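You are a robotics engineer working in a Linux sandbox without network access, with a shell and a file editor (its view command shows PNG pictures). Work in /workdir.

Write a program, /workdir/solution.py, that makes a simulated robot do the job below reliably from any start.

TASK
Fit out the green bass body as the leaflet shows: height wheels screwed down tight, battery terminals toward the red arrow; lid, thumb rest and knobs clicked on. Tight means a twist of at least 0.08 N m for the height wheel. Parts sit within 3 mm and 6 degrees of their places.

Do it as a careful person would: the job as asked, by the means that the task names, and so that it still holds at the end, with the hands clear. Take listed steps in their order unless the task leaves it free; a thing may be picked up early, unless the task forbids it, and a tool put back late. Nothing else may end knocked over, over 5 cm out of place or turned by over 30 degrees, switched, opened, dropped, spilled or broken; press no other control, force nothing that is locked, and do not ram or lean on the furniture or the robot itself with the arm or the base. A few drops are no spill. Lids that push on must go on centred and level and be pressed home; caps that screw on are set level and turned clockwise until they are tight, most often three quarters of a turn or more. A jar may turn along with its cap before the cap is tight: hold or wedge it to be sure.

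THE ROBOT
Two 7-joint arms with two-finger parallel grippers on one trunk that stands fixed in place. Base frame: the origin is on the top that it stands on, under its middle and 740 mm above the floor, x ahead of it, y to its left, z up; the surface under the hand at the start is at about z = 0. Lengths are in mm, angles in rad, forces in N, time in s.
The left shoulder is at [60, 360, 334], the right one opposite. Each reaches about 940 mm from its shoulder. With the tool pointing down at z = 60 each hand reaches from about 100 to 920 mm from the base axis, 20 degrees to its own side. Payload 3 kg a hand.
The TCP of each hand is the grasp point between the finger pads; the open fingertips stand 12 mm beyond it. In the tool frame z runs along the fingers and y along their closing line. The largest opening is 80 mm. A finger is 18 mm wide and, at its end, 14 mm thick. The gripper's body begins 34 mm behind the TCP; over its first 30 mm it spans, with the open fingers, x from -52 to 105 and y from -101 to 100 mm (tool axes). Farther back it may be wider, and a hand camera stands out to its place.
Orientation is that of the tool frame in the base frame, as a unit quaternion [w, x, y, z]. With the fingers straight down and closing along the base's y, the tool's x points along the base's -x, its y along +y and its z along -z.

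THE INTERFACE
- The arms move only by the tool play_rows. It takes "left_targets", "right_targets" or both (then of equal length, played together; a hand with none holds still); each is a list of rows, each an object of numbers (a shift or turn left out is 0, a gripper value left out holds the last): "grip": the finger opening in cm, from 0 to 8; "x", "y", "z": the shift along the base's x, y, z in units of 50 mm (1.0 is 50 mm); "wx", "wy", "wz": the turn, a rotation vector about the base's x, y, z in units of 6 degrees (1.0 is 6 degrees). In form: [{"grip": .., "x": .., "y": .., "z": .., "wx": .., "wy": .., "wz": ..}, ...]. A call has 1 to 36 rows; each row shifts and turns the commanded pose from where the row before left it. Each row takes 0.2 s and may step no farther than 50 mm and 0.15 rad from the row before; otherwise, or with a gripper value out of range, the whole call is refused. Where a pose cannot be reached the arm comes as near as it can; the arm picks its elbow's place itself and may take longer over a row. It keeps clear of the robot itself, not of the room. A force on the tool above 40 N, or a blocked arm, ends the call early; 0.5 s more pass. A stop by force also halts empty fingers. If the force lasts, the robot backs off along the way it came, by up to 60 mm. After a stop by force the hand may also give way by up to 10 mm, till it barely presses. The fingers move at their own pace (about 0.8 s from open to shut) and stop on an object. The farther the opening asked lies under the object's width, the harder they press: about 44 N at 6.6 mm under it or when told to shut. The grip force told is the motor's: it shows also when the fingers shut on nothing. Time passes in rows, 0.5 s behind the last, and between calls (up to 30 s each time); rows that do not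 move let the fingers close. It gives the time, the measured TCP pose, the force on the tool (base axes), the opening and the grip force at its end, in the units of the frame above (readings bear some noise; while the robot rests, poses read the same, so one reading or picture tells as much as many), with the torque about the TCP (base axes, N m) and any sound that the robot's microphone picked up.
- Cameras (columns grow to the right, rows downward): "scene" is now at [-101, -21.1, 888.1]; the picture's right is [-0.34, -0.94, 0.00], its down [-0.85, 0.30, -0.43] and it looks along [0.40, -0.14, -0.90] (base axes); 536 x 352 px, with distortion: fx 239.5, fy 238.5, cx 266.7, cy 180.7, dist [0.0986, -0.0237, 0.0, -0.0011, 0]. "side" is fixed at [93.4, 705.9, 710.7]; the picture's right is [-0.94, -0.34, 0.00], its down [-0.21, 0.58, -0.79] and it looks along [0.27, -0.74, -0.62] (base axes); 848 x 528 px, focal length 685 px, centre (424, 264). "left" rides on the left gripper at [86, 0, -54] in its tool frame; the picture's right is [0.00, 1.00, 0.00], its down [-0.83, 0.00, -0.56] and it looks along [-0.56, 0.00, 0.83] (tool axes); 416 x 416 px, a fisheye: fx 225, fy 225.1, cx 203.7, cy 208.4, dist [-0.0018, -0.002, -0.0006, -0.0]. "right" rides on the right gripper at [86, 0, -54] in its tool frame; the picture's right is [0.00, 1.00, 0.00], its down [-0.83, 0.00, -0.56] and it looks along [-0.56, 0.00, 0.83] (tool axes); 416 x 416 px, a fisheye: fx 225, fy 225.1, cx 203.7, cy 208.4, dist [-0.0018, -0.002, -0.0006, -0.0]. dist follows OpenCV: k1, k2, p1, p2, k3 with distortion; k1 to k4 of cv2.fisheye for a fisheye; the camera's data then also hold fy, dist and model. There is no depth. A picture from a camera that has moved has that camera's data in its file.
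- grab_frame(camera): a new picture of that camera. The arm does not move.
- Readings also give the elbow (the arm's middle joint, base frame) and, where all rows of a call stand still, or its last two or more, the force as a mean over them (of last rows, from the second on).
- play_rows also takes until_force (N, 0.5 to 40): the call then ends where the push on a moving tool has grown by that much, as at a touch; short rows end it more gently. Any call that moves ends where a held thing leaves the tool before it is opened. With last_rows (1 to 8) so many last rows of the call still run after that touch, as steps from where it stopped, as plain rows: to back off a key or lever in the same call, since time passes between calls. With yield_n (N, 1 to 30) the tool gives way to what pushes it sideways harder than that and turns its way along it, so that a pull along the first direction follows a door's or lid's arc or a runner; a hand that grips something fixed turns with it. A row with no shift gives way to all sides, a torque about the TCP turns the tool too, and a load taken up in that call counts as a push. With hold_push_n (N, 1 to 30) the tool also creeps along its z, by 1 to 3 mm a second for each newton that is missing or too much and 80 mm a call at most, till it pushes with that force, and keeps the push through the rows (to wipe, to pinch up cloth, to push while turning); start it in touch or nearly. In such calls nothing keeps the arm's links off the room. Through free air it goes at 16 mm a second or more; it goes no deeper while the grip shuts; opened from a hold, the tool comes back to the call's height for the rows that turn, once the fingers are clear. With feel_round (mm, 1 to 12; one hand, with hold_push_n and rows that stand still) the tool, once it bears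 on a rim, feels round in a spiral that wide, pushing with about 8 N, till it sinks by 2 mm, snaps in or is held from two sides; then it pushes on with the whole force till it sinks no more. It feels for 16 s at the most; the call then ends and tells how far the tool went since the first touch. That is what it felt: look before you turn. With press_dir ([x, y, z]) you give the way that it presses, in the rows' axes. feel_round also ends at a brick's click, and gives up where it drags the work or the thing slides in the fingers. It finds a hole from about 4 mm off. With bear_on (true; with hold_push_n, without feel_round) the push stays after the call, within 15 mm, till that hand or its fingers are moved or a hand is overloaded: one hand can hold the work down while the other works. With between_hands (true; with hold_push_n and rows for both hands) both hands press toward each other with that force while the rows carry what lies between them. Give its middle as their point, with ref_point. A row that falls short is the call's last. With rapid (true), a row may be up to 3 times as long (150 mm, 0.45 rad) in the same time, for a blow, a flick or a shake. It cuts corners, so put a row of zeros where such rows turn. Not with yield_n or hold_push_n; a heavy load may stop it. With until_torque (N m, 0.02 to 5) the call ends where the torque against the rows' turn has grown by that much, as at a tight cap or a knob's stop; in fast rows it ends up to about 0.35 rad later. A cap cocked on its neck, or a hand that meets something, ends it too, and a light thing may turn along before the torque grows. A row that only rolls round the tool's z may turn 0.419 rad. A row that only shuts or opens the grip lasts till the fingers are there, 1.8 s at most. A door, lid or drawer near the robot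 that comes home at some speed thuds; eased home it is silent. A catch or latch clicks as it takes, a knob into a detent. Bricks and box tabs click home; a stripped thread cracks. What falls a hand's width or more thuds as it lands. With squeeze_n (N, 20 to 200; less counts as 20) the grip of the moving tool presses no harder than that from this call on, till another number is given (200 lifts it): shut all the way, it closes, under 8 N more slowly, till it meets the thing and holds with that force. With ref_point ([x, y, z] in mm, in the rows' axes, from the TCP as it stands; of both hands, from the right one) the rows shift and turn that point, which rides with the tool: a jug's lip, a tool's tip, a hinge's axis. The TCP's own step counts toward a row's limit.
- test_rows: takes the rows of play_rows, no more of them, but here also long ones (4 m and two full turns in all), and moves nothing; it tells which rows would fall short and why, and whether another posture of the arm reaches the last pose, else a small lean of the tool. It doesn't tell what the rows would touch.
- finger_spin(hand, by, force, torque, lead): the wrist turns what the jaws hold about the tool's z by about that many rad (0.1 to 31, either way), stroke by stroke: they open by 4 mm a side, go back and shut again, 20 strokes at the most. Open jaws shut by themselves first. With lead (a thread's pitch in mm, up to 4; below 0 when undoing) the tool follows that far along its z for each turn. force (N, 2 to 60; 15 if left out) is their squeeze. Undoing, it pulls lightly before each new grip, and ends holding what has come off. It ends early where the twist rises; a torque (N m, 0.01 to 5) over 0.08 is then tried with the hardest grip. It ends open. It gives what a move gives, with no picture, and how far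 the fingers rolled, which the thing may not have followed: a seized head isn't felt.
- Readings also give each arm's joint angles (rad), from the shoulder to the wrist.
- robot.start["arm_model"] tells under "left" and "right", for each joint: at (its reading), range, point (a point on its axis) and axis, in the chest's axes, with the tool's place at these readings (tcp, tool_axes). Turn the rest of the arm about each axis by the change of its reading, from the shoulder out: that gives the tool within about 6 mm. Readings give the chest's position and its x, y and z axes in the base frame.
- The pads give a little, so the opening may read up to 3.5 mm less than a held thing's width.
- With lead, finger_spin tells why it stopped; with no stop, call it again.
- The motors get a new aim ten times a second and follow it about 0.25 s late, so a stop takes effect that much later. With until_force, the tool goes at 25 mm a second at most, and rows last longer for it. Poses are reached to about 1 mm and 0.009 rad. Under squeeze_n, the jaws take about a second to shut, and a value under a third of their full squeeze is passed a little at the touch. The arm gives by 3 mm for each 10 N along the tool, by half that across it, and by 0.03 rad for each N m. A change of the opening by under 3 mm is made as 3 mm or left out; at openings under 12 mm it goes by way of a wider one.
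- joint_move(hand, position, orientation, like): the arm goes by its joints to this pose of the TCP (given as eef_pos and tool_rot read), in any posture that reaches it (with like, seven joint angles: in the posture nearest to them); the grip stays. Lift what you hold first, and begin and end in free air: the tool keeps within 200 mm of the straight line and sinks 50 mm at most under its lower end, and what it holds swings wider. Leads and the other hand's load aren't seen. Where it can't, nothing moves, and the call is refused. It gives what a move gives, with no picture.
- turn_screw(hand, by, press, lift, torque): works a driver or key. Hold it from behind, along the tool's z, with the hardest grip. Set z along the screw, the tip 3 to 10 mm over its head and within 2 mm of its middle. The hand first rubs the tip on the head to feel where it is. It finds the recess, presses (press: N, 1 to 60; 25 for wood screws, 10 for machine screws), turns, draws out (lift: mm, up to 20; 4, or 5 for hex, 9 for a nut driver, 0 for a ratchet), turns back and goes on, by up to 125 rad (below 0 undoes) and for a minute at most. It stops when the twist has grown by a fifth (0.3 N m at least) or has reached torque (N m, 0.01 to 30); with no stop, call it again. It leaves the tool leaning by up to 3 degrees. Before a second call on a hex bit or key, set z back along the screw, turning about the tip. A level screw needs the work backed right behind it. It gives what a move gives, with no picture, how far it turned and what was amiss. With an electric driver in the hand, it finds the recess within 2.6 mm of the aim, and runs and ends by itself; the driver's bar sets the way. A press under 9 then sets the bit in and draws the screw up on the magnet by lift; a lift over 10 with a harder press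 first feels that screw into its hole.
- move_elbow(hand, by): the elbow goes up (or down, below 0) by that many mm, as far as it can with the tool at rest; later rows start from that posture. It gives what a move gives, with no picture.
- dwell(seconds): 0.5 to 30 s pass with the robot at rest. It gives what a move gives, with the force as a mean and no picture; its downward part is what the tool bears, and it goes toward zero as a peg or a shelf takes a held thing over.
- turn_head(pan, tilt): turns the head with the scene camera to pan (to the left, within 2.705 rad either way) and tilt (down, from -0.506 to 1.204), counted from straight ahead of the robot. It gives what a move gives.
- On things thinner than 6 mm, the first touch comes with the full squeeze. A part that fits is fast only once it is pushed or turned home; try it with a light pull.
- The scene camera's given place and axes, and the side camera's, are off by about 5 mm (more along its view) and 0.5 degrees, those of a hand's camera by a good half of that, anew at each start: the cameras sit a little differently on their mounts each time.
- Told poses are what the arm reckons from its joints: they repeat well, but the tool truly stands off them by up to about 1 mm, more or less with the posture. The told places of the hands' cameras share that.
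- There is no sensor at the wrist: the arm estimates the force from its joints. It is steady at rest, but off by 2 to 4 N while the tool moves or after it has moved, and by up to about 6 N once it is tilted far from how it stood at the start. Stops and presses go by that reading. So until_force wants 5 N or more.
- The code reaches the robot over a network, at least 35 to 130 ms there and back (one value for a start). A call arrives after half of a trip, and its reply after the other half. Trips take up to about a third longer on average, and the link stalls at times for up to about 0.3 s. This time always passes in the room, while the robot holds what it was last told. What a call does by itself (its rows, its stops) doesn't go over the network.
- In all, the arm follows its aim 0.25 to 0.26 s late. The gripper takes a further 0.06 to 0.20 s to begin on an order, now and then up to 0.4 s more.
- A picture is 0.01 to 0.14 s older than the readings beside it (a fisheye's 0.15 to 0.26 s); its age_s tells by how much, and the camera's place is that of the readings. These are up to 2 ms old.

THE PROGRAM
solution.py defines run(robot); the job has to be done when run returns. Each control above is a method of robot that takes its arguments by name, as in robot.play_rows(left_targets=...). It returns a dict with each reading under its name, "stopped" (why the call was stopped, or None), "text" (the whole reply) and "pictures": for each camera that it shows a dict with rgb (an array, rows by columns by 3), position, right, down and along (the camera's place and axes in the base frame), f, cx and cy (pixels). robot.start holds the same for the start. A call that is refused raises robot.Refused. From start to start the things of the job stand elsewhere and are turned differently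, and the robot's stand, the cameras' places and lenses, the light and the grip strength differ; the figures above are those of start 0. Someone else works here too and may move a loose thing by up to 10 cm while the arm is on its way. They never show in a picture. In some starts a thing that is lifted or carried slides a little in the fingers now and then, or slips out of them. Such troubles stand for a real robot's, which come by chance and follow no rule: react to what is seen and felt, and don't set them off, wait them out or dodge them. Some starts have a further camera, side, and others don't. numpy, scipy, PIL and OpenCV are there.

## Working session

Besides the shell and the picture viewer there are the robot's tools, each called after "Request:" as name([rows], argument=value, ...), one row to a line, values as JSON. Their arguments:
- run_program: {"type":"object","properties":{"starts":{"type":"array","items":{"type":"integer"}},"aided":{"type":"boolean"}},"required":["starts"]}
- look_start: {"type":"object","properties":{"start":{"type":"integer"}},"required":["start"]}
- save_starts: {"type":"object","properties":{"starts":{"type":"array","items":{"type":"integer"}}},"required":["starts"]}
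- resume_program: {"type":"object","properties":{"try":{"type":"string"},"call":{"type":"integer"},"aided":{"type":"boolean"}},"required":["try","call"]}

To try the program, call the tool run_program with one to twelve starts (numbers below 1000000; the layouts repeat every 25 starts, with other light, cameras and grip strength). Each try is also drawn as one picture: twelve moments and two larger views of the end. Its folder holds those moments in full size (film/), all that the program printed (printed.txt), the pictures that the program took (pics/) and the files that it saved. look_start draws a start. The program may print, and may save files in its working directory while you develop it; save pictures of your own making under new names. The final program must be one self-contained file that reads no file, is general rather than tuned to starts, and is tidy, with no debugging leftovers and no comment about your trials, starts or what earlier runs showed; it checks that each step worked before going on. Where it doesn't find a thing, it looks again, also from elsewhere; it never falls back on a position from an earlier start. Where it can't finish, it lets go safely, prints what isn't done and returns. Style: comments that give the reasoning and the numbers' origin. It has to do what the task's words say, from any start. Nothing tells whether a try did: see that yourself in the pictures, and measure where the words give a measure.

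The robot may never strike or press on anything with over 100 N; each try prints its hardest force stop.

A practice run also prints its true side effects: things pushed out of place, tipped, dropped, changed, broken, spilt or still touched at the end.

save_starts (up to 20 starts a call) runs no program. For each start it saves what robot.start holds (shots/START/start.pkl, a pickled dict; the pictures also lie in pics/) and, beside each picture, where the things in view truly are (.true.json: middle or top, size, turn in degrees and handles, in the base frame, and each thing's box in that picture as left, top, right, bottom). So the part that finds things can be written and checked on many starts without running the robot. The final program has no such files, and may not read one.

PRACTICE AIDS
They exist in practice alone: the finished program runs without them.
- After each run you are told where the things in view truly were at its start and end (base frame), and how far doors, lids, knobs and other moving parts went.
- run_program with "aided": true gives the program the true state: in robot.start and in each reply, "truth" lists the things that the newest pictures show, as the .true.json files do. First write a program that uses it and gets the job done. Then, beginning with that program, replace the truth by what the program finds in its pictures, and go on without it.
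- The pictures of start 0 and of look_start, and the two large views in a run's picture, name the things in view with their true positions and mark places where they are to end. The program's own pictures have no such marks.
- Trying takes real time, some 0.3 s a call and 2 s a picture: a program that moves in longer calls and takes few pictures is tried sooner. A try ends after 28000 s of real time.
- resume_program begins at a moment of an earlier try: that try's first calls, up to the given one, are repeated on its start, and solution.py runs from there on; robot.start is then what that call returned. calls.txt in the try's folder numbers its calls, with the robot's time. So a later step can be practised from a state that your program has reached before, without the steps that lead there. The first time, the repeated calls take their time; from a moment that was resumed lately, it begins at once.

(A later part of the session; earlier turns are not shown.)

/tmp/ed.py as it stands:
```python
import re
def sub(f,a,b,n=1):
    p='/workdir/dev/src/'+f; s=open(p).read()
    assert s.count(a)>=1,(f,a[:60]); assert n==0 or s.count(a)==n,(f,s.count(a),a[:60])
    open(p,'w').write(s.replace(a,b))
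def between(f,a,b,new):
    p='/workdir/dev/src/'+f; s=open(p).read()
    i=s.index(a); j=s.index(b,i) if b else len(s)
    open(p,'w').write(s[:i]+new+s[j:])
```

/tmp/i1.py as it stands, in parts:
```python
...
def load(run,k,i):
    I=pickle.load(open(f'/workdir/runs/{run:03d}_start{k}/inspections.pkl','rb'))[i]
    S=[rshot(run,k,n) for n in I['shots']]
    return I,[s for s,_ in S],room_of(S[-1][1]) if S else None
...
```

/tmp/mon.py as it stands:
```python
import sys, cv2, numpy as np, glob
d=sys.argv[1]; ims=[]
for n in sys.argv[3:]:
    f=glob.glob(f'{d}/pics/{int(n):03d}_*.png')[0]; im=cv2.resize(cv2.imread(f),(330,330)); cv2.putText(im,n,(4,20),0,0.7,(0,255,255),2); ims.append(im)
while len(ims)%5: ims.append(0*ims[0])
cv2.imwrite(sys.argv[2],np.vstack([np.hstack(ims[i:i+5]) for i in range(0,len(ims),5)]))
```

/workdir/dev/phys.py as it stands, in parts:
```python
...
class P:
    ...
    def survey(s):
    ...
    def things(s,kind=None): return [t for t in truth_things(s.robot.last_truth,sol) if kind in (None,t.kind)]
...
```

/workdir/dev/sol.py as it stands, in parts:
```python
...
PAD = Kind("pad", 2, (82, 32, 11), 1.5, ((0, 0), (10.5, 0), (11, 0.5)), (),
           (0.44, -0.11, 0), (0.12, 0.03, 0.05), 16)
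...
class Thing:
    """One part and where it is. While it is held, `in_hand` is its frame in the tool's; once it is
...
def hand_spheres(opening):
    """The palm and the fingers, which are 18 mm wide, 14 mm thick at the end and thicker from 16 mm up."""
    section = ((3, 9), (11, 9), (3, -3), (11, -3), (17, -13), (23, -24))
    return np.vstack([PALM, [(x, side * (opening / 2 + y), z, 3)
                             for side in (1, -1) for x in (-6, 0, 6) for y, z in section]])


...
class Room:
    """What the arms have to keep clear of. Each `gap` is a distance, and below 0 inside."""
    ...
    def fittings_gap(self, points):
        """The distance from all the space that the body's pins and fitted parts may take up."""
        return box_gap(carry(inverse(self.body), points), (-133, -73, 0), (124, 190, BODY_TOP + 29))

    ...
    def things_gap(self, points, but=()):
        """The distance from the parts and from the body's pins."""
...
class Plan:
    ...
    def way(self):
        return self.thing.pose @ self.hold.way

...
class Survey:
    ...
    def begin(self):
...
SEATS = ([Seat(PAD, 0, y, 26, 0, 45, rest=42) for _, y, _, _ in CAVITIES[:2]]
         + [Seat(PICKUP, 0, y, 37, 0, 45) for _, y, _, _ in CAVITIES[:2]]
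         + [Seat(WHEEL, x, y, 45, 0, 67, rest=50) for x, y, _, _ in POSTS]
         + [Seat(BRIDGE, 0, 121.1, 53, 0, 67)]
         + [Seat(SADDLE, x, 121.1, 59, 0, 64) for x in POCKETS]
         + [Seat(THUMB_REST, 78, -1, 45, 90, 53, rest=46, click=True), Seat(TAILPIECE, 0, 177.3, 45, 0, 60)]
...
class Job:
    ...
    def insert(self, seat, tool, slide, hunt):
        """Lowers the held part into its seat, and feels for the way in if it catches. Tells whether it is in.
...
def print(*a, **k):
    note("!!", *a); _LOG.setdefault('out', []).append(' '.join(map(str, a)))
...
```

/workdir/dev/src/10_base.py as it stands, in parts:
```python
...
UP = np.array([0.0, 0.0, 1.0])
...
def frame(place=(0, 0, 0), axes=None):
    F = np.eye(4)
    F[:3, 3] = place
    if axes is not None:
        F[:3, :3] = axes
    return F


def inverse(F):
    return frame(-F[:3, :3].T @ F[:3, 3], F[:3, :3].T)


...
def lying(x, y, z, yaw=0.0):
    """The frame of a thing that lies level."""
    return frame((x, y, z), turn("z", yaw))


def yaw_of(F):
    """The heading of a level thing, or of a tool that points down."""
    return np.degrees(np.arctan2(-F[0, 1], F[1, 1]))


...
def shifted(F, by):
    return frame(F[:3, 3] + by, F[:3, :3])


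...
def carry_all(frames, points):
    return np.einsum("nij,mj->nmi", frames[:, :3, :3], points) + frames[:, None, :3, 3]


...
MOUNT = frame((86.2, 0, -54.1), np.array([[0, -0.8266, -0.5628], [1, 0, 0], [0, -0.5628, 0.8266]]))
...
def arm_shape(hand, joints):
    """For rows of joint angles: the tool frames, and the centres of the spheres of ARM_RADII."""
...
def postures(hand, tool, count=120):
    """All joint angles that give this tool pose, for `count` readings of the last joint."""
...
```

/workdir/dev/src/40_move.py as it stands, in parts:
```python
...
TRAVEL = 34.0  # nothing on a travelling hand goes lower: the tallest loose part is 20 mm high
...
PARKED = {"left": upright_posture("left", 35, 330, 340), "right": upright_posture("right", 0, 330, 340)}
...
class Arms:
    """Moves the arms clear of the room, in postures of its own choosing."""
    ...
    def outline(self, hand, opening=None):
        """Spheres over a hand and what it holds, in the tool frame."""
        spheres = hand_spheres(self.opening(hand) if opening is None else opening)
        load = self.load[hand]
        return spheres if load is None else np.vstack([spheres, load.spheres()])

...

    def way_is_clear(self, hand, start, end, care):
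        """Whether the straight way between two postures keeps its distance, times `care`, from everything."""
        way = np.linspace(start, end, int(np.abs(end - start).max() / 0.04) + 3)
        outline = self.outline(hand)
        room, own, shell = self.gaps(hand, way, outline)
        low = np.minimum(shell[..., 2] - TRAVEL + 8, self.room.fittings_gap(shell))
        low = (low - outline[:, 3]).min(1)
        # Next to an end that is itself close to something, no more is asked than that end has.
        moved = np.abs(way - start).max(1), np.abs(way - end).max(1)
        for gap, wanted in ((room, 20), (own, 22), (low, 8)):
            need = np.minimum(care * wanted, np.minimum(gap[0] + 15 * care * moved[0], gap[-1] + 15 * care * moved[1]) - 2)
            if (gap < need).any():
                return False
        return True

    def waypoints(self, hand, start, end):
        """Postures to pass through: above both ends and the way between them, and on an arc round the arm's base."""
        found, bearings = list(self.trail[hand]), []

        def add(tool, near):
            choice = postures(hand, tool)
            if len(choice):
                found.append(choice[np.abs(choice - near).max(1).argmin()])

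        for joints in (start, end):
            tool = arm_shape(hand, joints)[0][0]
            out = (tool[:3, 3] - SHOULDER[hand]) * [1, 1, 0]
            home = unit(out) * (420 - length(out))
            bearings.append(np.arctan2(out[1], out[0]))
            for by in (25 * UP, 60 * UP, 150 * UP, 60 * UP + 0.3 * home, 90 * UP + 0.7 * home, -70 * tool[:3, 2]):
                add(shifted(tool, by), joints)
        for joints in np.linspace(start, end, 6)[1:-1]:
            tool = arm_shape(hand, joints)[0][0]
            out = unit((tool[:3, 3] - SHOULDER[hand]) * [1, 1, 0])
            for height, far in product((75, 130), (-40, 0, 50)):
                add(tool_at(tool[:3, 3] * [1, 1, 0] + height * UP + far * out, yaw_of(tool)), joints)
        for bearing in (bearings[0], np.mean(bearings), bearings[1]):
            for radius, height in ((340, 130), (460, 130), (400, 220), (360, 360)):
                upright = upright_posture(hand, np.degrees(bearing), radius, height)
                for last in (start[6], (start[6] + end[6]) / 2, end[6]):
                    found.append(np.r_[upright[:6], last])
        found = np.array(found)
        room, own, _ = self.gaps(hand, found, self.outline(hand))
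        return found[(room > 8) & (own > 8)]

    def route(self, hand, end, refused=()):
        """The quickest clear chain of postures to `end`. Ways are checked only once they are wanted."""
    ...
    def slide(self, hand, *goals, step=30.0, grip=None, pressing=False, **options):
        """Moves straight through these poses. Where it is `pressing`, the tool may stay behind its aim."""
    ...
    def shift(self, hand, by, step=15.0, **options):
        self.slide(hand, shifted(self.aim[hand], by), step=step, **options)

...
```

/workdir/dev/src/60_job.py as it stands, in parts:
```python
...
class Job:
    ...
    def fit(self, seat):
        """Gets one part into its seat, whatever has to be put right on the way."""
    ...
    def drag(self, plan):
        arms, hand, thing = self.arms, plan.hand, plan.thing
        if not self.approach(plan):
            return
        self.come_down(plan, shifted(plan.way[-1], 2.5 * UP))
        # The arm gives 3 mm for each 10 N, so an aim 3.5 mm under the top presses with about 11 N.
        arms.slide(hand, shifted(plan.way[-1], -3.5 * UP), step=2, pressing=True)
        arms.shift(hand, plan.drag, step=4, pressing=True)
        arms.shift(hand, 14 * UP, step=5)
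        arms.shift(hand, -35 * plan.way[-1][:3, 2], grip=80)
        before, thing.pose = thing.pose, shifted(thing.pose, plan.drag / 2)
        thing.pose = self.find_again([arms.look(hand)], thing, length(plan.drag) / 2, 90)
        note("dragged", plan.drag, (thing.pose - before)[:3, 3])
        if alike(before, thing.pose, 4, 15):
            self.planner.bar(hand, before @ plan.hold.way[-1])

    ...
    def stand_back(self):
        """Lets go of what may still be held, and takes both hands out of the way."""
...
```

```bash
cd /workdir/runs; for f in $(ls -d 0{19,2[0-6]}_start*/ 2>/dev/null); do [ -f $f/notes.txt ] && awk -v f=$f '/ plan .* drag/ {p=$0} /STOP/ {s=s" STOP"} / plan /{s=""} /dragged/ {sub(/^\[[^]]*\] /,"",p); d=$0; sub(/.*dragged/,"",d); print f, p, "=>", d, s}' $f/notes.txt; done | sed 's/_start/:/; s/  */ /g' | tail -50; python3 /tmp/mon.py 028_start19 /tmp/m19.png 228 237 247 257 269 286 290 297 305 313
```

```text
023:105/ plan pad [ 181. -241.] right drag [55. 0. 0.] cost 4.2 yaw 45 lean -50 open 0 => [55. 0.22 0. ] [ 8.59 -2.57 -0.01] 
023:105/ plan pad [ 189. -244.] right drag [ 53. -14. 0.] cost 4.6 yaw 45 lean -50 open 0 => [ 53.18 -14.02 0. ] [10.46 -5.67 -0.01] 
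023:105/ plan pad [ 200. -249.] right drag [ 53. -14. 0.] cost 4.6 yaw 60 lean -50 open 0 => [ 53.18 -14.02 0. ] [13.27 -7.34 -0. ] 
023:105/ plan pad [ 213. -256.] right drag [35. 0. 0.] cost 4.9 yaw 15 lean -50 open 0 => [35. 0.14 0. ] [ 6.74 -1.12 -0. ] STOP
023:105/ plan pad [ 220. -258.] right drag [35. 0. 0.] cost 4.8 yaw 30 lean -35 open 0 => [35. 0.14 0. ] [22.78 -0.01 -0. ] 
023:105/ plan pickup [ 679. -390.] right drag [-55. -0. 0.] cost 3.6 yaw 30 lean 20 open 0 => [-55. -0.22 0. ] [-53.26 -0.6 -0.01] 
023:106/ plan pad [ 193. -224.] right drag [34. -9. 0.] cost 5.7 yaw 90 lean -35 open 80 => [33.78 -9.14 0. ] [24.03 -6.61 0. ] 
023:108/ plan battery [ 164. -445.] right drag [ 48. -28. 0.] cost 4.6 yaw -30 lean -50 open 80 => [ 47.51 -27.7 0. ] [ 47.62 -27.81 -0. ] 
023:109/ plan black knob [223. 300.] right drag [14. 53. 0.] cost 8.0 yaw -30 lean -20 open 80 => [14.14 53.15 0. ] [-0.05 -1.94 -0. ] 
023:109/ plan black knob [223. 300.] right drag [14. 53. 0.] cost 7.0 yaw -30 lean -20 open 80 => [14.14 53.15 0. ] [ 0.02 -2.07 -0. ] 
024:125/ plan pickup [ 624. -600.] right drag [-55. 0. 0.] cost 3.5 yaw -30 lean 20 open 0 => [-55. 0.32 0. ] [-55.08 -0.54 -0.02] 
024:125/ plan height wheel [132. 273.] left drag [ 39. -39. 0.] cost 4.9 yaw -90 lean -50 open 80 => [ 38.66 -39.12 0. ] [ 37.93 -39.07 -0. ] 
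024:126/ plan pickup [ 595. -402.] right drag [-27. -48. 0.] cost 4.3 yaw -60 lean -20 open 80 => [-27.39 -47.69 0. ] [-25.44 -45.46 -0. ] 
024:126/ plan height wheel [ 61. -55.] right drag [ 28. -48. 0.] cost 5.5 yaw -15 lean -50 open 80 => [ 27.61 -47.57 0. ] [ 27.34 -46.45 -0. ] 
024:127/ plan pickup [ 672. -287.] right drag [-55. 0. 0.] cost 3.5 yaw -15 lean 20 open 0 => [-55. 0.19 0. ] [-50.88 0.09 -0.02] 
024:127/ plan thumb rest [691. 386.] left drag [-27. 48. 0.] cost 4.6 yaw -0 lean 20 open 80 => [-27.34 47.73 0. ] [-3.67 11.6 0. ] 
024:127/ plan thumb rest [686. 397.] left drag [-39. 39. 0.] cost 4.4 yaw -0 lean 20 open 80 => [-38.76 39.02 0. ] [-2.2 4.85 -0.01] 
024:127/ plan thumb rest [687. 404.] left drag [-39. 39. 0.] cost 4.8 yaw 15 lean 20 open 80 => [-38.76 39.02 0. ] [-4.63 7.95 0. ] 
024:127/ plan thumb rest [682. 412.] left drag [-39. 39. 0.] cost 4.4 yaw 15 lean 20 open 80 => [-38.76 39.02 0. ] [-3.73 7.04 -0. ] 
024:127/ plan thumb rest [679. 419.] left drag [-39. 39. 0.] cost 4.4 yaw 15 lean 20 open 80 => [-38.76 39.02 0. ] [-7.41 12.2 -0. ] 
024:127/ plan lid [ 124. -187.] right drag [ 9. 34. 0.] cost 4.7 yaw 30 lean -50 open 0 => [ 9.18 33.78 0. ] [ 6.97 28.89 0. ] 
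024:128/ plan pickup [ 85. -483.] right drag [ 14. -53. 0.] cost 4.4 yaw -60 lean -50 open 0 => [ 14.09 -53.17 0. ] [ 14.41 -52.76 0. ] 
024:129/ plan height wheel [170. 354.] left drag [53. 14. 0.] cost 4.6 yaw -30 lean -50 open 80 => [53.13 14.22 0. ] [53.02 14.35 -0. ] 
024:129/ plan black knob [603. 139.] right drag [-39. 39. 0.] cost 7.9 yaw 165 lean -50 open 80 => [-38.88 38.9 0. ] [-38.35 38.43 -0. ] 
024:130/ plan pad [ 145. -250.] right drag [47. 28. 0.] cost 4.0 yaw 31 lean -50 open 0 => [47.36 27.96 0. ] [3.24 1.95 0. ] STOP
024:130/ plan pad [ 148. -247.] left drag [47. 28. 0.] cost 4.4 yaw -119 lean 20 open 80 => [47.36 27.96 0. ] [37.39 22.37 0.01] 
024:131/ plan pad [ 193. -224.] right drag [34. -9. 0.] cost 5.7 yaw 90 lean -35 open 80 => [33.77 -9.2 0. ] [24.38 -7.12 0. ] 
024:132/ plan height wheel [102. -17.] right drag [27. 48. 0.] cost 6.1 yaw -30 lean -20 open 80 => [27.45 47.66 0. ] [26.94 46.23 0. ] 
024:132/ plan saddle [604. 89.] left drag [-14. 53. 0.] cost 4.5 yaw -60 lean 28 open 0 => [-14.3 53.11 0. ] [-14.29 52.98 0. ] 
024:133/ plan battery [ 163. -446.] right drag [ 48. -27. 0.] cost 4.6 yaw -45 lean -50 open 80 => [ 47.64 -27.48 0. ] [ 47.08 -27.04 0. ] 
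024:135/ plan bridge [633. 257.] left drag [-48. 27. 0.] cost 3.8 yaw -15 lean 20 open 0 => [-47.65 27.46 0. ] [-37.24 22.55 0. ] 
024:135/ plan saddle [175. 280.] right drag [ 48. -27. 0.] cost 4.8 yaw 105 lean 20 open 80 => [ 47.65 -27.46 0. ] [ 46.99 -27.72 -0. ] 
024:135/ plan battery [ 49. -215.] left drag [-0. 55. 0.] cost 4.9 yaw -90 lean 20 open 80 => [-0.04 55. 0. ] [ 0.09 56.03 0. ] 
024:136/ plan saddle [560. 117.] right drag [-14. 53. 0.] cost 5.4 yaw -105 lean 28 open 80 => [-14.4 53.08 0. ] [-14.6 52.99 -0. ] 
024:136/ plan saddle [613. 151.] left drag [-48. 27. 0.] cost 5.8 yaw 0 lean 28 open 80 => [-47.71 27.36 0. ] [-47.32 26.08 -0. ] 
026:175/ plan height wheel [134. 273.] right drag [ 39. -39. 0.] cost 5.2 yaw 105 lean 28 open 80 => [ 38.95 -38.83 0. ] [ 38.71 -39.07 0. ] 
026:176/ plan pickup [ 597. -404.] right drag [-28. -48. 0.] cost 4.3 yaw -60 lean -20 open 80 => [-27.62 -47.56 0. ] [-26.69 -48.06 -0.01] 
026:179/ plan black knob [116. 20.] right drag [-14. 53. 0.] cost 7.0 yaw -15 lean -20 open 80 => [-14.27 53.12 0. ] [-0.43 1.04 0. ] STOP
026:179/ plan black knob [114. 22.] left drag [-14. 53. 0.] cost 6.9 yaw -15 lean -20 open 80 => [-14.27 53.12 0. ] [-34.05 6.75 -0.02] 
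026:179/ plan black knob [81. 27.] right drag [14. 53. 0.] cost 6.4 yaw 15 lean -35 open 80 => [14.2 53.13 0. ] [ 0.17 17.87 -0. ] 
026:179/ plan black knob [80. 48.] right drag [14. 53. 0.] cost 7.6 yaw -150 lean 28 open 80 => [14.2 53.13 0. ] [1.23 1.66 0.01] 
026:179/ plan black knob [80. 49.] left drag [14. 53. 0.] cost 7.8 yaw -105 lean 35 open 0 => [14.2 53.13 0. ] [14.17 50.31 -0.01] 
026:179/ plan black knob [602. 140.] right drag [-39. 39. 0.] cost 7.8 yaw 165 lean -50 open 80 => [-38.91 38.87 0. ] [-38.64 38.3 -0. ] 
026:179/ plan black knob [100. -27.] left drag [-14. -53. 0.] cost 7.1 yaw -15 lean -20 open 80 => [-14.2 -53.13 0. ] [-13.8 -52.16 0. ] 
026:179/ plan black knob [ 85. -80.] left drag [-14. -53. 0.] cost 5.3 yaw -15 lean -20 open 0 => [-14.2 -53.13 0. ] [-13.21 -52.07 0. ] 
026:185/ plan bridge [632. 257.] left drag [-48. 28. 0.] cost 3.8 yaw -15 lean 20 open 0 => [-47.54 27.65 0. ] [-36.56 22.05 0. ] 
026:186/ plan saddle [559. 119.] right drag [-14. 53. 0.] cost 4.6 yaw -105 lean 28 open 80 => [-14.23 53.13 0. ] [-13.81 53.65 -0. ] 
026:186/ plan saddle [545. 171.] left drag [-14. 53. 0.] cost 4.8 yaw -45 lean 20 open 0 => [-14.23 53.13 0. ] [-14.17 52.62 -0. ] 
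026:186/ plan saddle [611. 238.] left drag [-55. 0. 0.] cost 3.6 yaw -0 lean 28 open 0 => [-55. 0.01 0. ] [-54.28 1.35 -0. ] 
026:186/ plan saddle [411. 75.] left drag [ 0. 55. 0.] cost 5.0 yaw -0 lean -20 open 80 => [ 0.01 55. 0. ] [-1.59 43.92 -0. ] 
```

View /tmp/m19.png

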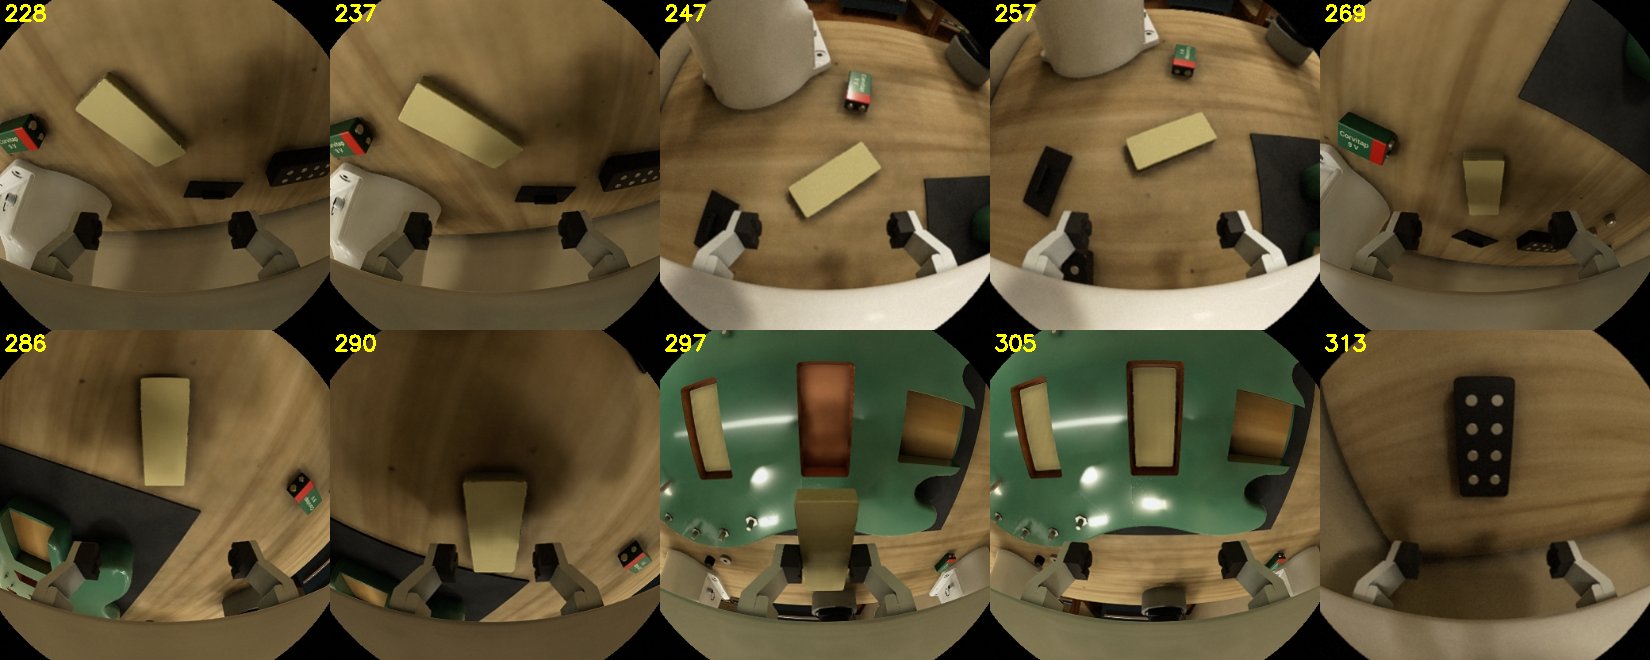

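```bash
cd /workdir/dev; cat > /tmp/p16b.py <<'E'
import sys; sys.path.insert(0,'/workdir/dev')
import json, numpy as np, importlib, builtins, time
M=importlib.import_module(sys.argv[1]); globals().update({k:v for k,v in vars(M).items() if k not in('print','__name__')})
np.set_printoptions(precision=1, suppress=True, linewidth=170)
def tool(n):
    j=json.load(open(f'/workdir/runs/028_start16/pics/{n}_left.json'))
    u,_,vt=np.linalg.svd(np.array([j[k] for k in ("right","down","along")]).T)
    return frame(j['position'],u@vt)@inverse(MOUNT)
A,B=tool(407),tool(417)
room=Room(); room.body=lying(374.5,-124,0,0); room.leaflet=np.array([-209,209])
for s in SEATS[:8]:
    t=Thing(s.kind,room.body@s.pose); t.seat=s.pose; room.things.append(t)
qa=postures('left',A); qb=postures('left',B)
for a3 in (-0.12,0.31):
  for b3 in (-0.01,0.13,0.27):
    a=qa[np.abs(qa-[.9,.07,a3,2.64,0,.43,-2.1]).__mul__([.1,1,1,1,1,1,1]).max(1).argmin()]; b=qb[(np.abs(qb-[.6,.13,b3,2.75,0,.26,-.7])*[.1,1,1,1,1,1,1]).max(1).argmin()]
    class R: start={'left_joint angles':a,'right_joint angles':PARKED['right'],'left_gripper_width':80,'right_gripper_width':80,'left_tool_rot':[0,0,1,0],'right_tool_rot':[0,0,1,0],'left_eef_pos':A[:3,3],'right_eef_pos':A[:3,3]}
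    arms=Arms(R,room); t0=time.time(); ch=arms.route('left',b); t0=time.time()-t0
    w=np.vstack([np.linspace(p,q,20) for p,q in zip([a]+ch,ch)]); o=hand_spheres(80)
    print([ (T[:3,3], round(yaw_of(T))) for T in arm_shape('left',np.array(ch))[0]], 'least gap', (room.things_gap(carry_all(arm_shape('left',w)[0],o[:,:3]))-o[:,3]).min().round(1), round(t0,2))
E
python3 /tmp/p16b.py final_028
cat > /tmp/e31.py <<'E'
import sys; sys.path.insert(0,'/tmp')
from ed import *
sub('40_move.py','''    def way_is_clear(self, hand, start, end, care):''','''    def headroom(self, shell, outline):
        """For rows of a hand's spheres: how far they are from all the space that parts may take up."""
        return (np.minimum(shell[..., 2] - TRAVEL + 8, self.room.fittings_gap(shell)) - outline[:, 3]).min(1)

    def way_is_clear(self, hand, start, end, care):''')
sub('40_move.py','''        low = np.minimum(shell[..., 2] - TRAVEL + 8, self.room.fittings_gap(shell))
        low = (low - outline[:, 3]).min(1)
''','''        low = self.headroom(shell, outline)
        gaps = [(room, 20), (own, 22), (low, 8)]
        if low.min() < 8:
            # Where an end lies down among the parts, each of them counts as well.
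            gaps.append(((self.room.things_gap(shell) - outline[:, 3]).min(1), 8))
''')
sub('40_move.py','for gap, wanted in ((room, 20), (own, 22), (low, 8)):','for gap, wanted in gaps:')
sub('40_move.py','''        found = np.array(found)
        room, own, _ = self.gaps(hand, found, self.outline(hand))
        return found[(room > 8) & (own > 8)]
''','''        found, outline = np.array(found), self.outline(hand)
        room, own, shell = self.gaps(hand, found, outline)
        return found[np.minimum.reduce([room, own, self.headroom(shell, outline)]) > 8]
''')
E
python3 /tmp/e31.py; ./build.sh; python3 /tmp/p16b.py sol; cat /tmp/xc.py | head -30
```

```text
[(array([340. ,  78.9,  75. ]), -105), (array([349. , 100.5,  79.8]), -86)] least gap 7.9 0.09
[(array([330.2,  58.7,  75. ]), -123), (array([349. , 100.5,  79.8]), -86)] least gap -0.3 0.09
[(array([331. ,  59.9,  75. ]), -123), (array([349. , 100.6,  79.8]), -86)] least gap 0.4 0.09
[(array([338.8,  77.9,  75. ]), -105), (array([349. , 100.5,  79.8]), -86)] least gap 6.6 0.08
[(array([339.6,  78.5,  75. ]), -105), (array([349. , 100.5,  79.8]), -86)] least gap 6.9 0.09
[(array([375.6,  43.7, 130. ]), -104), (array([349. , 100.6,  79.8]), -86)] least gap 28.3 0.11
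[(array([375.3,  43.5, 130. ]), -105), (array([349. , 100.5,  79.8]), -86)] least gap 27.8 0.17
[(array([376. ,  44.4, 130. ]), -104), (array([349. , 100.5,  79.8]), -86)] least gap 28.4 0.1
[(array([341.1,  80.6, 130. ]), -104), (array([349. , 100.6,  79.8]), -86)] least gap 39.4 0.09
[(array([402.3,  52.7, 130. ]), -124), (array([349. , 100.5,  79.8]), -86)] least gap 25.6 0.11
[(array([328.6,  57. , 130. ]), -123), (array([349. , 100.5,  79.8]), -86)] least gap 32.5 0.11
[(array([375.6,  43.7, 130. ]), -104), (array([349. , 100.6,  79.8]), -86)] least gap 28.3 0.1

def _experiment(robot):
    job = Job(robot); job.survey.begin()
    job.todo = [s for s in job.todo if s.kind is WHEEL]
    for t in job.loose(WHEEL):
        t.kind, t.fell, t.top = WHEEL_ON_HEAD, True, -UP
    try:
        while job.todo: job.fit(job.todo[0])
    except Hopeless as why: print('HOPELESS', why)
    job.stand_back()
```

```bash
cd /workdir/dev; grep -B3 -A3 "dragged" ../runs/024_start130/notes.txt | head -0; for r in 024_start130 024_start131 023_start105; do for n in $(grep dragged ../runs/$r/notes.txt | head -5| sed 's/^\[\([0-9]*\) .*/\1/'); do awk -v n=$n '$1>=n-5 && $1<=n-4' ../runs/$r/spy.txt | sed 's/.*-> //' | cut -c1-90 | tr '\n' '|'; echo; done; echo; done
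cat > /tmp/e32.py <<'E'
import sys; sys.path.insert(0,'/tmp')
from ed import *
sub('60_job.py','''presses with about 11 N.
        arms.slide(hand, shifted(plan.way[-1], -3.5 * UP), step=2, pressing=True)
''','''presses with about 11 N.
        # Foam clings to the table and would jam under that, so it gets half.
        depth = 1.75 if thing.kind is PAD else 3.5
        arms.slide(hand, shifted(plan.way[-1], -depth * UP), step=2, pressing=True)
''')
E
python3 /tmp/e32.py; cat > /tmp/xd.py <<'E'

def _experiment(robot):
    job = Job(robot); job.survey.begin()
    job.todo = job.todo[:2]
    while job.todo: job.fit(job.todo[0])
    job.stand_back()
E
./build.sh run /tmp/xd.py
```

```text
pos [149.2, -245.8, 24.5] F [1.8, 1.0, 12.1] w 0.0 g 25.6 right joints allow a turn about |pos [169.3, -234.0, 23.7] F [3.3, -1.2, 5.6] w 0.0 g 25.6 right joints allow a turn about |
pos [103.1, -226.3, 24.4] F [0.5, 0.3, 4.6] w 79.7 g 0.0 left joints allow a turn about th|pos [148.5, -199.3, 24.2] F [-4.1, -1.4, 7.7] w 79.7 g 0.1 left joints allow a turn about |

pos [243.9, -224.9, 24.7] F [-2.1, -3.2, 8.8] w 80.1 g 0.1 right joints allow a turn about|pos [276.6, -234.1, 24.4] F [-6.0, 0.0, 7.6] w 80.1 g 0.1 right joints allow a turn about |

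pos [149.2, -245.8, 24.1] F [-1.7, -1.4, 12.7] w 0.0 g 21.3 right joints allow a turn abou|pos [188.2, -207.0, 22.2] F [-0.9, -1.4, 2.0] w 0.0 g 20.9 right joints allow a turn about|
pos [195.6, -262.9, 24.3] F [-1.8, 1.6, 8.2] w 80.1 g 0.1 left joints allow a turn about t|pos [248.6, -247.1, 21.6] F [-1.0, 3.3, 4.9] w 80.1 g 0.2 left joints allow a turn about t|
pos [179.0, -236.0, 24.1] F [0.4, -1.9, 12.9] w 0.0 g 24.2 right joints allow a turn about|pos [232.9, -236.2, 22.0] F [-0.3, -1.3, 2.6] w 0.0 g 24.6 right joints allow a turn about|
pos [184.8, -237.4, 24.2] F [-0.4, -2.4, 9.2] w 0.0 g 25.6 right joints allow a turn about|pos [239.3, -237.8, 22.5] F [-1.5, -0.2, 1.9] w 0.0 g 25.5 right joints allow a turn about|
pos [192.9, -240.3, 24.1] F [0.2, -0.6, 11.9] w 0.0 g 28.1 right joints allow a turn about|pos [245.4, -253.7, 22.2] F [-0.8, -0.8, 1.3] w 0.0 g 28.2 right joints allow a turn about|
```

Request:
run_program(starts=[19,105,130,131], aided=true)

```text
start 19: the program ran to its end; ended at 326 s after 217 calls; force stops 0; side effects: none; picture: runs/030_start19/film.png
truly, at the start (base frame, mm): pickup pad middle [191.0, -270.0, 6.0], turned 21.0 degrees; soapbar pickup middle [605.0, -400.0, 10.0], turned -99.0 degrees; pickup pad middle [370.0, -290.0, 6.0], turned -95.0 degrees; soapbar pickup middle [370.0, -354.0, 10.0], turned 86.0 degrees; bridge bar middle [388.0, 382.0, 6.0], turned -121.0 degrees; saddle middle [340.0, 577.0, 8.0], turned -154.0 degrees; saddle middle [556.0, 565.0, 8.0], turned -155.0 degrees; saddle middle [535.0, 425.0, 8.0], turned 38.0 degrees; saddle middle [507.0, 364.0, 8.0], turned -79.0 degrees; tailpiece middle [637.0, 363.0, 7.0], turned -158.0 degrees; nine-volt battery middle [114.0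, -236.0, 9.0], turned -11.0 degrees; height wheel middle [136.0, 209.0, 4.0], turned 63.0 degrees; height wheel middle [487.0, 526.0, 4.0], turned -40.0 degrees; battery lid middle [262.0, -386.0, 7.0], turned -21.0 degrees; wooden thumb rest middle [363.0, 507.0, 8.0], turned -172.0 degrees; black knurled knob middle [125.0, 254.0, 9.0], turned -153.0 degrees
truly, at the end (base frame, mm): pickup pad middle [374.0, 25.0, 32.0], turned 90.0 degrees; soapbar pickup middle [605.0, -400.0, 10.0], turned -99.0 degrees; pickup pad middle [375.0, 127.0, 32.0], turned -90.0 degrees; soapbar pickup middle [370.0, -354.0, 10.0], turned 86.0 degrees; bridge bar middle [388.0, 382.0, 6.0], turned -121.0 degrees; saddle middle [340.0, 577.0, 8.0], turned -154.0 degrees; saddle middle [556.0, 565.0, 8.0], turned -155.0 degrees; saddle middle [535.0, 425.0, 8.0], turned 38.0 degrees; saddle middle [507.0, 364.0, 8.0], turned -79.0 degrees; tailpiece middle [637.0, 363.0, 7.0], turned -158.0 degrees; nine-volt battery middle [114.0, -236.0, 9.0], turned -11.0 degrees; height wheel middle [136.0, 209.0, 4.0], turned 63.0 degrees; height wheel middle [487.0, 526.0, 4.0], turned -40.0 degrees; battery lid middle [262.0, -386.0, 7.0], turned -21.0 degrees; wooden thumb rest middle [363.0, 507.0, 8.0], turned -172.0 degrees; black knurled knob middle [125.0, 254.0, 9.0], turned -153.0 degrees
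done 19 troubles 0 sim 325.9 real 522 []

start 105: the program ran to its end; ended at 530 s after 354 calls; force stops 1, the hardest at 40 N; side effects: none; picture: runs/030_start105/film.png
truly, at the start (base frame, mm): pickup pad middle [146.0, -248.0, 6.0], turned 31.0 degrees; soapbar pickup middle [650.0, -377.0, 10.0], turned 157.0 degrees; pickup pad middle [346.0, -261.0, 6.0], turned -127.0 degrees; soapbar pickup middle [434.0, -401.0, 10.0], turned -104.0 degrees; bridge bar middle [347.0, 512.0, 6.0], turned -166.0 degrees; saddle middle [496.0, 500.0, 8.0], turned 77.0 degrees; saddle middle [197.0, 492.0, 8.0], turned 155.0 degrees; saddle middle [230.0, 513.0, 8.0], turned -80.0 degrees; saddle middle [540.0, 531.0, 8.0], turned -18.0 degrees; tailpiece middle [506.0, 392.0, 7.0], turned -70.0 degrees; nine-volt battery middle [564.0, -213.0, 9.0], turned 134.0 degrees; height wheel middle [544.0, 483.0, 4.0], turned 142.0 degrees; height wheel middle [293.0, 399.0, 4.0], turned -99.0 degrees; battery lid middle [317.0, -418.0, 7.0], turned -1.0 degrees; wooden thumb rest middle [686.0, 432.0, 8.0], turned -93.0 degrees; black knurled knob middle [617.0, 378.0, 9.0], turned -108.0 degrees
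truly, at the end (base frame, mm): pickup pad middle [375.0, 25.0, 32.0], turned 90.0 degrees; soapbar pickup middle [650.0, -377.0, 10.0], turned 157.0 degrees; pickup pad middle [375.0, 126.0, 32.0], turned -90.0 degrees; soapbar pickup middle [434.0, -401.0, 10.0], turned -104.0 degrees; bridge bar middle [347.0, 512.0, 6.0], turned -166.0 degrees; saddle middle [496.0, 500.0, 8.0], turned 77.0 degrees; saddle middle [197.0, 492.0, 8.0], turned 155.0 degrees; saddle middle [230.0, 513.0, 8.0], turned -80.0 degrees; saddle middle [540.0, 531.0, 8.0], turned -18.0 degrees; tailpiece middle [506.0, 392.0, 7.0], turned -70.0 degrees; nine-volt battery middle [564.0, -213.0, 9.0], turned 134.0 degrees; height wheel middle [544.0, 483.0, 4.0], turned 142.0 degrees; height wheel middle [293.0, 399.0, 4.0], turned -99.0 degrees; battery lid middle [317.0, -418.0, 7.0], turned -1.0 degrees; wooden thumb rest middle [686.0, 432.0, 8.0], turned -93.0 degrees; black knurled knob middle [617.0, 378.0, 9.0], turned -108.0 degrees
done 19 troubles 2 sim 529.6 real 768 ["pad: the left arm can't get down to the pad that way", 'pad: joint_move was refused: it found no way there; nothing moved']

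start 130: the program ran to its end; ended at 300 s after 199 calls; force stops 1, the hardest at 40 N; side effects: none; picture: runs/030_start130/film.png
truly, at the start (base frame, mm): pickup pad middle [146.0, -248.0, 6.0], turned 31.0 degrees; soapbar pickup middle [650.0, -377.0, 10.0], turned 157.0 degrees; pickup pad middle [346.0, -261.0, 6.0], turned -127.0 degrees; soapbar pickup middle [434.0, -401.0, 10.0], turned -104.0 degrees; bridge bar middle [347.0, 512.0, 6.0], turned -166.0 degrees; saddle middle [496.0, 500.0, 8.0], turned 77.0 degrees; saddle middle [197.0, 492.0, 8.0], turned 155.0 degrees; saddle middle [230.0, 513.0, 8.0], turned -80.0 degrees; saddle middle [540.0, 531.0, 8.0], turned -18.0 degrees; tailpiece middle [506.0, 392.0, 7.0], turned -70.0 degrees; nine-volt battery middle [564.0, -213.0, 9.0], turned 134.0 degrees; height wheel middle [544.0, 483.0, 4.0], turned 142.0 degrees; height wheel middle [293.0, 399.0, 4.0], turned -99.0 degrees; battery lid middle [317.0, -418.0, 7.0], turned -1.0 degrees; wooden thumb rest middle [686.0, 432.0, 8.0], turned -93.0 degrees; black knurled knob middle [617.0, 378.0, 9.0], turned -108.0 degrees
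truly, at the end (base frame, mm): pickup pad middle [376.0, 25.0, 32.0], turned 91.0 degrees; soapbar pickup middle [650.0, -377.0, 10.0], turned 157.0 degrees; pickup pad middle [373.0, 127.0, 32.0], turned -89.0 degrees; soapbar pickup middle [434.0, -401.0, 10.0], turned -104.0 degrees; bridge bar middle [347.0, 512.0, 6.0], turned -166.0 degrees; saddle middle [496.0, 500.0, 8.0], turned 77.0 degrees; saddle middle [197.0, 492.0, 8.0], turned 155.0 degrees; saddle middle [230.0, 513.0, 8.0], turned -80.0 degrees; saddle middle [540.0, 531.0, 8.0], turned -18.0 degrees; tailpiece middle [506.0, 392.0, 7.0], turned -70.0 degrees; nine-volt battery middle [564.0, -213.0, 9.0], turned 134.0 degrees; height wheel middle [544.0, 483.0, 4.0], turned 142.0 degrees; height wheel middle [293.0, 399.0, 4.0], turned -99.0 degrees; battery lid middle [317.0, -418.0, 7.0], turned -1.0 degrees; wooden thumb rest middle [686.0, 432.0, 8.0], turned -93.0 degrees; black knurled knob middle [617.0, 378.0, 9.0], turned -108.0 degrees
done 19 troubles 1 sim 299.9 real 485 ["pad: the left arm can't get down to the pad that way"]

start 131: the program ran to its end; ended at 292 s after 191 calls; force stops 0; side effects: none; picture: runs/030_start131/film.png
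truly, at the start (base frame, mm): pickup pad middle [194.0, -225.0, 6.0], turned 42.0 degrees; soapbar pickup middle [514.0, -236.0, 10.0], turned 79.0 degrees; pickup pad middle [346.0, -226.0, 6.0], turned -90.0 degrees; soapbar pickup middle [604.0, -377.0, 10.0], turned 64.0 degrees; bridge bar middle [431.0, 349.0, 6.0], turned 118.0 degrees; saddle middle [290.0, 366.0, 8.0], turned -168.0 degrees; saddle middle [287.0, 400.0, 8.0], turned -178.0 degrees; saddle middle [214.0, 471.0, 8.0], turned -122.0 degrees; saddle middle [524.0, 458.0, 8.0], turned 172.0 degrees; tailpiece middle [654.0, 487.0, 7.0], turned 76.0 degrees; nine-volt battery middle [278.0, -319.0, 9.0], turned 55.0 degrees; height wheel middle [316.0, 327.0, 4.0], turned 88.0 degrees; height wheel middle [425.0, 500.0, 4.0], turned 66.0 degrees; battery lid middle [367.0, -368.0, 7.0], turned -38.0 degrees; wooden thumb rest middle [435.0, 419.0, 8.0], turned -9.0 degrees; black knurled knob middle [446.0, 594.0, 9.0], turned 120.0 degrees
truly, at the end (base frame, mm): pickup pad middle [375.0, 25.0, 32.0], turned 90.0 degrees; soapbar pickup middle [514.0, -236.0, 10.0], turned 79.0 degrees; pickup pad middle [375.0, 127.0, 32.0], turned -90.0 degrees; soapbar pickup middle [604.0, -377.0, 10.0], turned 64.0 degrees; bridge bar middle [431.0, 349.0, 6.0], turned 118.0 degrees; saddle middle [290.0, 366.0, 8.0], turned -168.0 degrees; saddle middle [287.0, 400.0, 8.0], turned -178.0 degrees; saddle middle [214.0, 471.0, 8.0], turned -122.0 degrees; saddle middle [524.0, 458.0, 8.0], turned 172.0 degrees; tailpiece middle [654.0, 487.0, 7.0], turned 76.0 degrees; nine-volt battery middle [278.0, -319.0, 9.0], turned 55.0 degrees; height wheel middle [316.0, 327.0, 4.0], turned 88.0 degrees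; height wheel middle [425.0, 500.0, 4.0], turned 66.0 degrees; battery lid middle [367.0, -368.0, 7.0], turned -38.0 degrees; wooden thumb rest middle [435.0, 419.0, 8.0], turned -9.0 degrees; black knurled knob middle [446.0, 594.0, 9.0], turned 120.0 degrees
done 19 troubles 0 sim 291.5 real 500 []
```

```bash
cd /workdir; cp /tmp/final_028.py solution.py; cd runs; for r in 030_start19 030_start105 030_start130 030_start131; do echo $r; grep "plan \|dragged\|STOP\|!!" $r/notes.txt | cut -c1-130| sed 's/  */ /g; s/t=[0-9]* s[0-9]*//; s/stopped (.*passed//'; for n in $(grep dragged $r/notes.txt | sed 's/^\[\([0-9]*\) .*/\1/'); do awk -v n=$n '$1>=n-5 && $1<=n-4' $r/spy.txt | sed 's/.*-> //; s/ w .*//' | tr '\n' '|'; echo; done; done
```

```text
030_start19
[85 ] plan pad [ 370. -291.] right plain cost 1.2 yaw -5 lean -0 open 46
[115 ] plan pad [ 191. -271.] right drag [53. 14. 0.] cost 4.0 yaw 30 lean -50 open 0
[128 ] dragged [53.18 14.02 0. ] [2.81 0.38 0.01]
[133 ] plan pad [ 194. -271.] left drag [53. 14. 0.] cost 4.2 yaw -150 lean 20 open 0
[147 ] dragged [53.18 14.02 0. ] [10.76 1.19 -0. ]
[150 ] plan pad [ 203. -268.] left drag [55. -0. -0.] cost 3.9 yaw -150 lean 20 open 0
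[162 ] dragged [55. -0.22 -0. ] [13.42 -2.54 -0.01]
[168 ] plan pad [ 216. -271.] right awkward cost 6.4 yaw 111 lean -38 open 46
[188 ] plan pad [ 373. -225.] right plain cost 0.9 yaw 51 lean -0 open 46
pos [194.5, -268.2, 24.8] F [3.5, -1.6, 3.7]|pos [248.1, -254.3, 24.2] F [2.6, -1.9, -0.6]|
pos [187.7, -271.8, 24.5] F [0.3, 0.1, 5.3]|pos [241.3, -257.7, 22.8] F [1.2, -1.9, 1.6]|
pos [198.5, -270.5, 24.5] F [0.8, 1.0, 6.1]|pos [254.3, -270.1, 22.5] F [1.0, -2.1, 1.1]|
030_start105
[88 ] plan pad [ 344. -262.] right plain cost 1.3 yaw -36 lean 0 open 46
[115 ] plan pad [ 145. -249.] right drag [47. 28. 0.] cost 4.0 yaw 30 lean -50 open 0
[129 ] dragged [47.44 27.83 0. ] [1. 0.31 0. ]
[134 ] plan pad [ 146. -249.] left drag [47. 28. 0.] cost 4.3 yaw -150 lean 20 open 0
[140 ] !! pad: the left arm can't get down to the pad that way
[142 ] plan pad [ 146. -248.] left drag [47. 28. 0.] cost 4.3 yaw -135 lean 20 open 80
[147 ] !! pad: joint_move was refused: it found no way there; nothing moved
[151 ] plan pad [ 146. -248.] right drag [47. 28. 0.] cost 4.5 yaw 30 lean -50 open 0
[164 ] dragged [47.44 27.83 0. ] [ 2.56 1.03 -0.01]
[166 ] plan pad [ 148. -247.] right drag [47. 28. 0.] cost 4.4 yaw 0 lean -50 open 0
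[178 ] dragged [47.44 27.83 0. ] [ 1.32 0.38 -0.01]
[180 ] plan pad [ 149. -247.] right drag [47. 28. 0.] cost 4.6 yaw 75 lean -50 open 80
[192 ] dragged [47.44 27.83 0. ] [ 2.49 1.45 -0.01]
[194 ] plan pad [ 152. -245.] right drag [47. 28. 0.] cost 4.4 yaw 75 lean -50 open 80
[206 ] dragged [47.44 27.83 0. ] [ 3.33 1.65 -0. ]
[208 ] plan pad [ 155. -243.] right drag [47. 28. 0.] cost 4.7 yaw 75 lean -50 open 0
[220 ] dragged [47.44 27.83 0. ] [ 0.69 0.1 -0. ]
[222 ] plan pad [ 156. -242.] right drag [27. 48. 0.] cost 4.7 yaw 0 lean -50 open 80
[234 ] dragged [27.17 47.82 0. ] [ 0.02 2.17 -0.02]
[236 ] plan pad [ 157. -241.] right drag [53. 15. 0.] cost 4.8 yaw 30 lean -50 open 80
[248 ] dragged [53.03 14.6 0. ] [1.48 0.12 0.01]
[254 ] plan pad [ 158. -240.] right drag [53. 15. 0.] cost 4.1 yaw 45 lean -50 open 0
[267 ] dragged [53.03 14.6 0. ] [ 1.36 -0.24 0.01]
[271 ] plan pad [ 158. -241.] left drag [53. 15. 0.] cost 4.3 yaw -165 lean 20 open 0
[285 ] dragged [53.03 14.6 0. ] [18.23 3.4 -0. ]
[288 ] plan pad [ 177. -237.] left drag [55. 0. 0.] cost 4.4 yaw -150 lean 20 open 0
[296 ] STOP play_rows left joints allow a turn about the tool's z of: [0.873, -1.047] | stops so far: 1, the hardest at 4
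[300 ] dragged [55. 0.38 0. ] [8.54 0.84 0. ]
[306 ] plan pad [ 185. -236.] right awkward cost 6.4 yaw 120 lean -38 open 46
[325 ] plan pad [ 377. -225.] right plain cost 1.0 yaw 1 lean -0 open 46
pos [149.6, -245.6, 25.1] F [-1.9, -2.4, 4.2]|pos [196.7, -217.8, 24.6] F [-0.2, -1.3, 2.4]|
pos [133.8, -218.9, 25.1] F [-1.2, -1.4, 6.0]|pos [181.5, -191.5, 24.2] F [-0.8, -0.6, 2.0]|
pos [169.0, -272.9, 25.2] F [0.2, -0.9, 3.1]|pos [216.2, -245.2, 25.1] F [-0.2, -1.3, 1.6]|
pos [102.5, -229.8, 24.7] F [-0.1, -2.3, 5.5]|pos [150.0, -202.5, 24.3] F [0.5, -3.4, 3.4]|
pos [201.6, -253.2, 24.9] F [0.7, -1.8, 5.2]|pos [249.0, -226.1, 24.3] F [-1.8, -2.4, 3.1]|
pos [157.4, -238.4, 25.2] F [-0.2, -1.3, 4.2]|pos [204.4, -210.6, 24.5] F [-1.5, -3.3, 3.3]|
pos [161.2, -191.9, 25.0] F [0.0, 0.4, 3.6]|pos [188.6, -143.8, 24.5] F [0.6, -2.3, 1.6]|
pos [128.3, -181.1, 25.4] F [-0.4, 0.1, 3.6]|pos [181.2, -166.8, 24.8] F [-1.1, -1.5, 1.7]|
pos [160.5, -237.2, 25.1] F [-0.3, -1.6, 5.7]|pos [213.3, -222.9, 24.7] F [-1.1, -2.3, 3.7]|
pos [153.7, -241.9, 24.7] F [0.5, -0.3, 4.6]|pos [207.5, -227.5, 22.8] F [-0.8, -0.7, -0.4]|
pos [180.8, -253.2, 25.1] F [-1.3, 0.9, 5.3]|pos [193.5, -253.0, 25.4] F [1.9, 2.5, 6.0]|
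030_start130
[89 ] plan pad [ 345. -263.] right plain cost 1.3 yaw -36 lean 0 open 46
[119 ] plan pad [ 144. -251.] right drag [47. 28. 0.] cost 4.0 yaw 31 lean -50 open 0
[132 ] dragged [47.39 27.92 0. ] [0.69 0.1 0.01]
[136 ] plan pad [ 146. -248.] left drag [47. 28. 0.] cost 4.2 yaw -104 lean 20 open 0
[142 ] !! pad: the left arm can't get down to the pad that way
[144 ] plan pad [ 146. -249.] left drag [39. 39. 0.] cost 4.3 yaw -89 lean 20 open 80
[152 ] STOP play_rows left joints allow a turn about the tool's z of: [4.189, -3.316] | stops so far: 1, the hardest at 4
[156 ] dragged [38.55 39.23 0. ] [24.35 20.65 0. ]
[158 ] plan pad [ 170. -228.] left awkward cost 4.5 yaw -58 lean 19 open 46
[174 ] plan pad [ 277. -225.] left plain cost 1.5 yaw 122 lean -0 open 46
pos [148.7, -245.6, 25.4] F [1.8, 0.7, 3.6]|pos [195.8, -217.9, 24.3] F [1.9, -0.3, 0.7]|
pos [195.7, -253.4, 25.0] F [1.4, 0.2, 3.2]|pos [228.1, -220.1, 24.9] F [1.7, 0.8, 1.5]|
030_start131
[90 ] plan pad [ 345. -226.] right plain cost 1.1 yaw -0 lean -0 open 46
[122 ] plan pad [ 192. -224.] right drag [34. -9. 0.] cost 5.0 yaw 30 lean -35 open 0
[135 ] dragged [33.78 -9.14 0. ] [19.2 -4.03 0. ]
[143 ] plan pad [ 212. -228.] right awkward cost 5.3 yaw 131 lean 19 open 46
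[165 ] plan pad [ 373. -224.] right plain cost 0.8 yaw 131 lean 0 open 46
pos [194.0, -225.3, 25.4] F [-0.6, -1.2, 7.1]|pos [227.0, -234.1, 25.3] F [-4.1, 2.7, 5.2]|
```

```bash
cd /workdir/dev; cat > /tmp/e33.py <<'E'
import sys; sys.path.insert(0,'/tmp')
from ed import *
sub('60_job.py','''        # Foam clings to the table and would jam under that, so it gets half.
        depth = 1.75 if thing.kind is PAD else 3.5
        arms.slide(hand, shifted(plan.way[-1], -depth * UP), step=2, pressing=True)
        arms.shift(hand, plan.drag, step=4, pressing=True)
''','''        arms.slide(hand, shifted(plan.way[-1], -3.5 * UP), step=2, pressing=True)
        # Friction stays well under twice that; more means that the part has jammed, as foam can.
        arms.shift(hand, plan.drag, step=2, until_force=22)
''')
E
python3 /tmp/e33.py; ./build.sh run /tmp/xd.py
```

```text
(no output)
```

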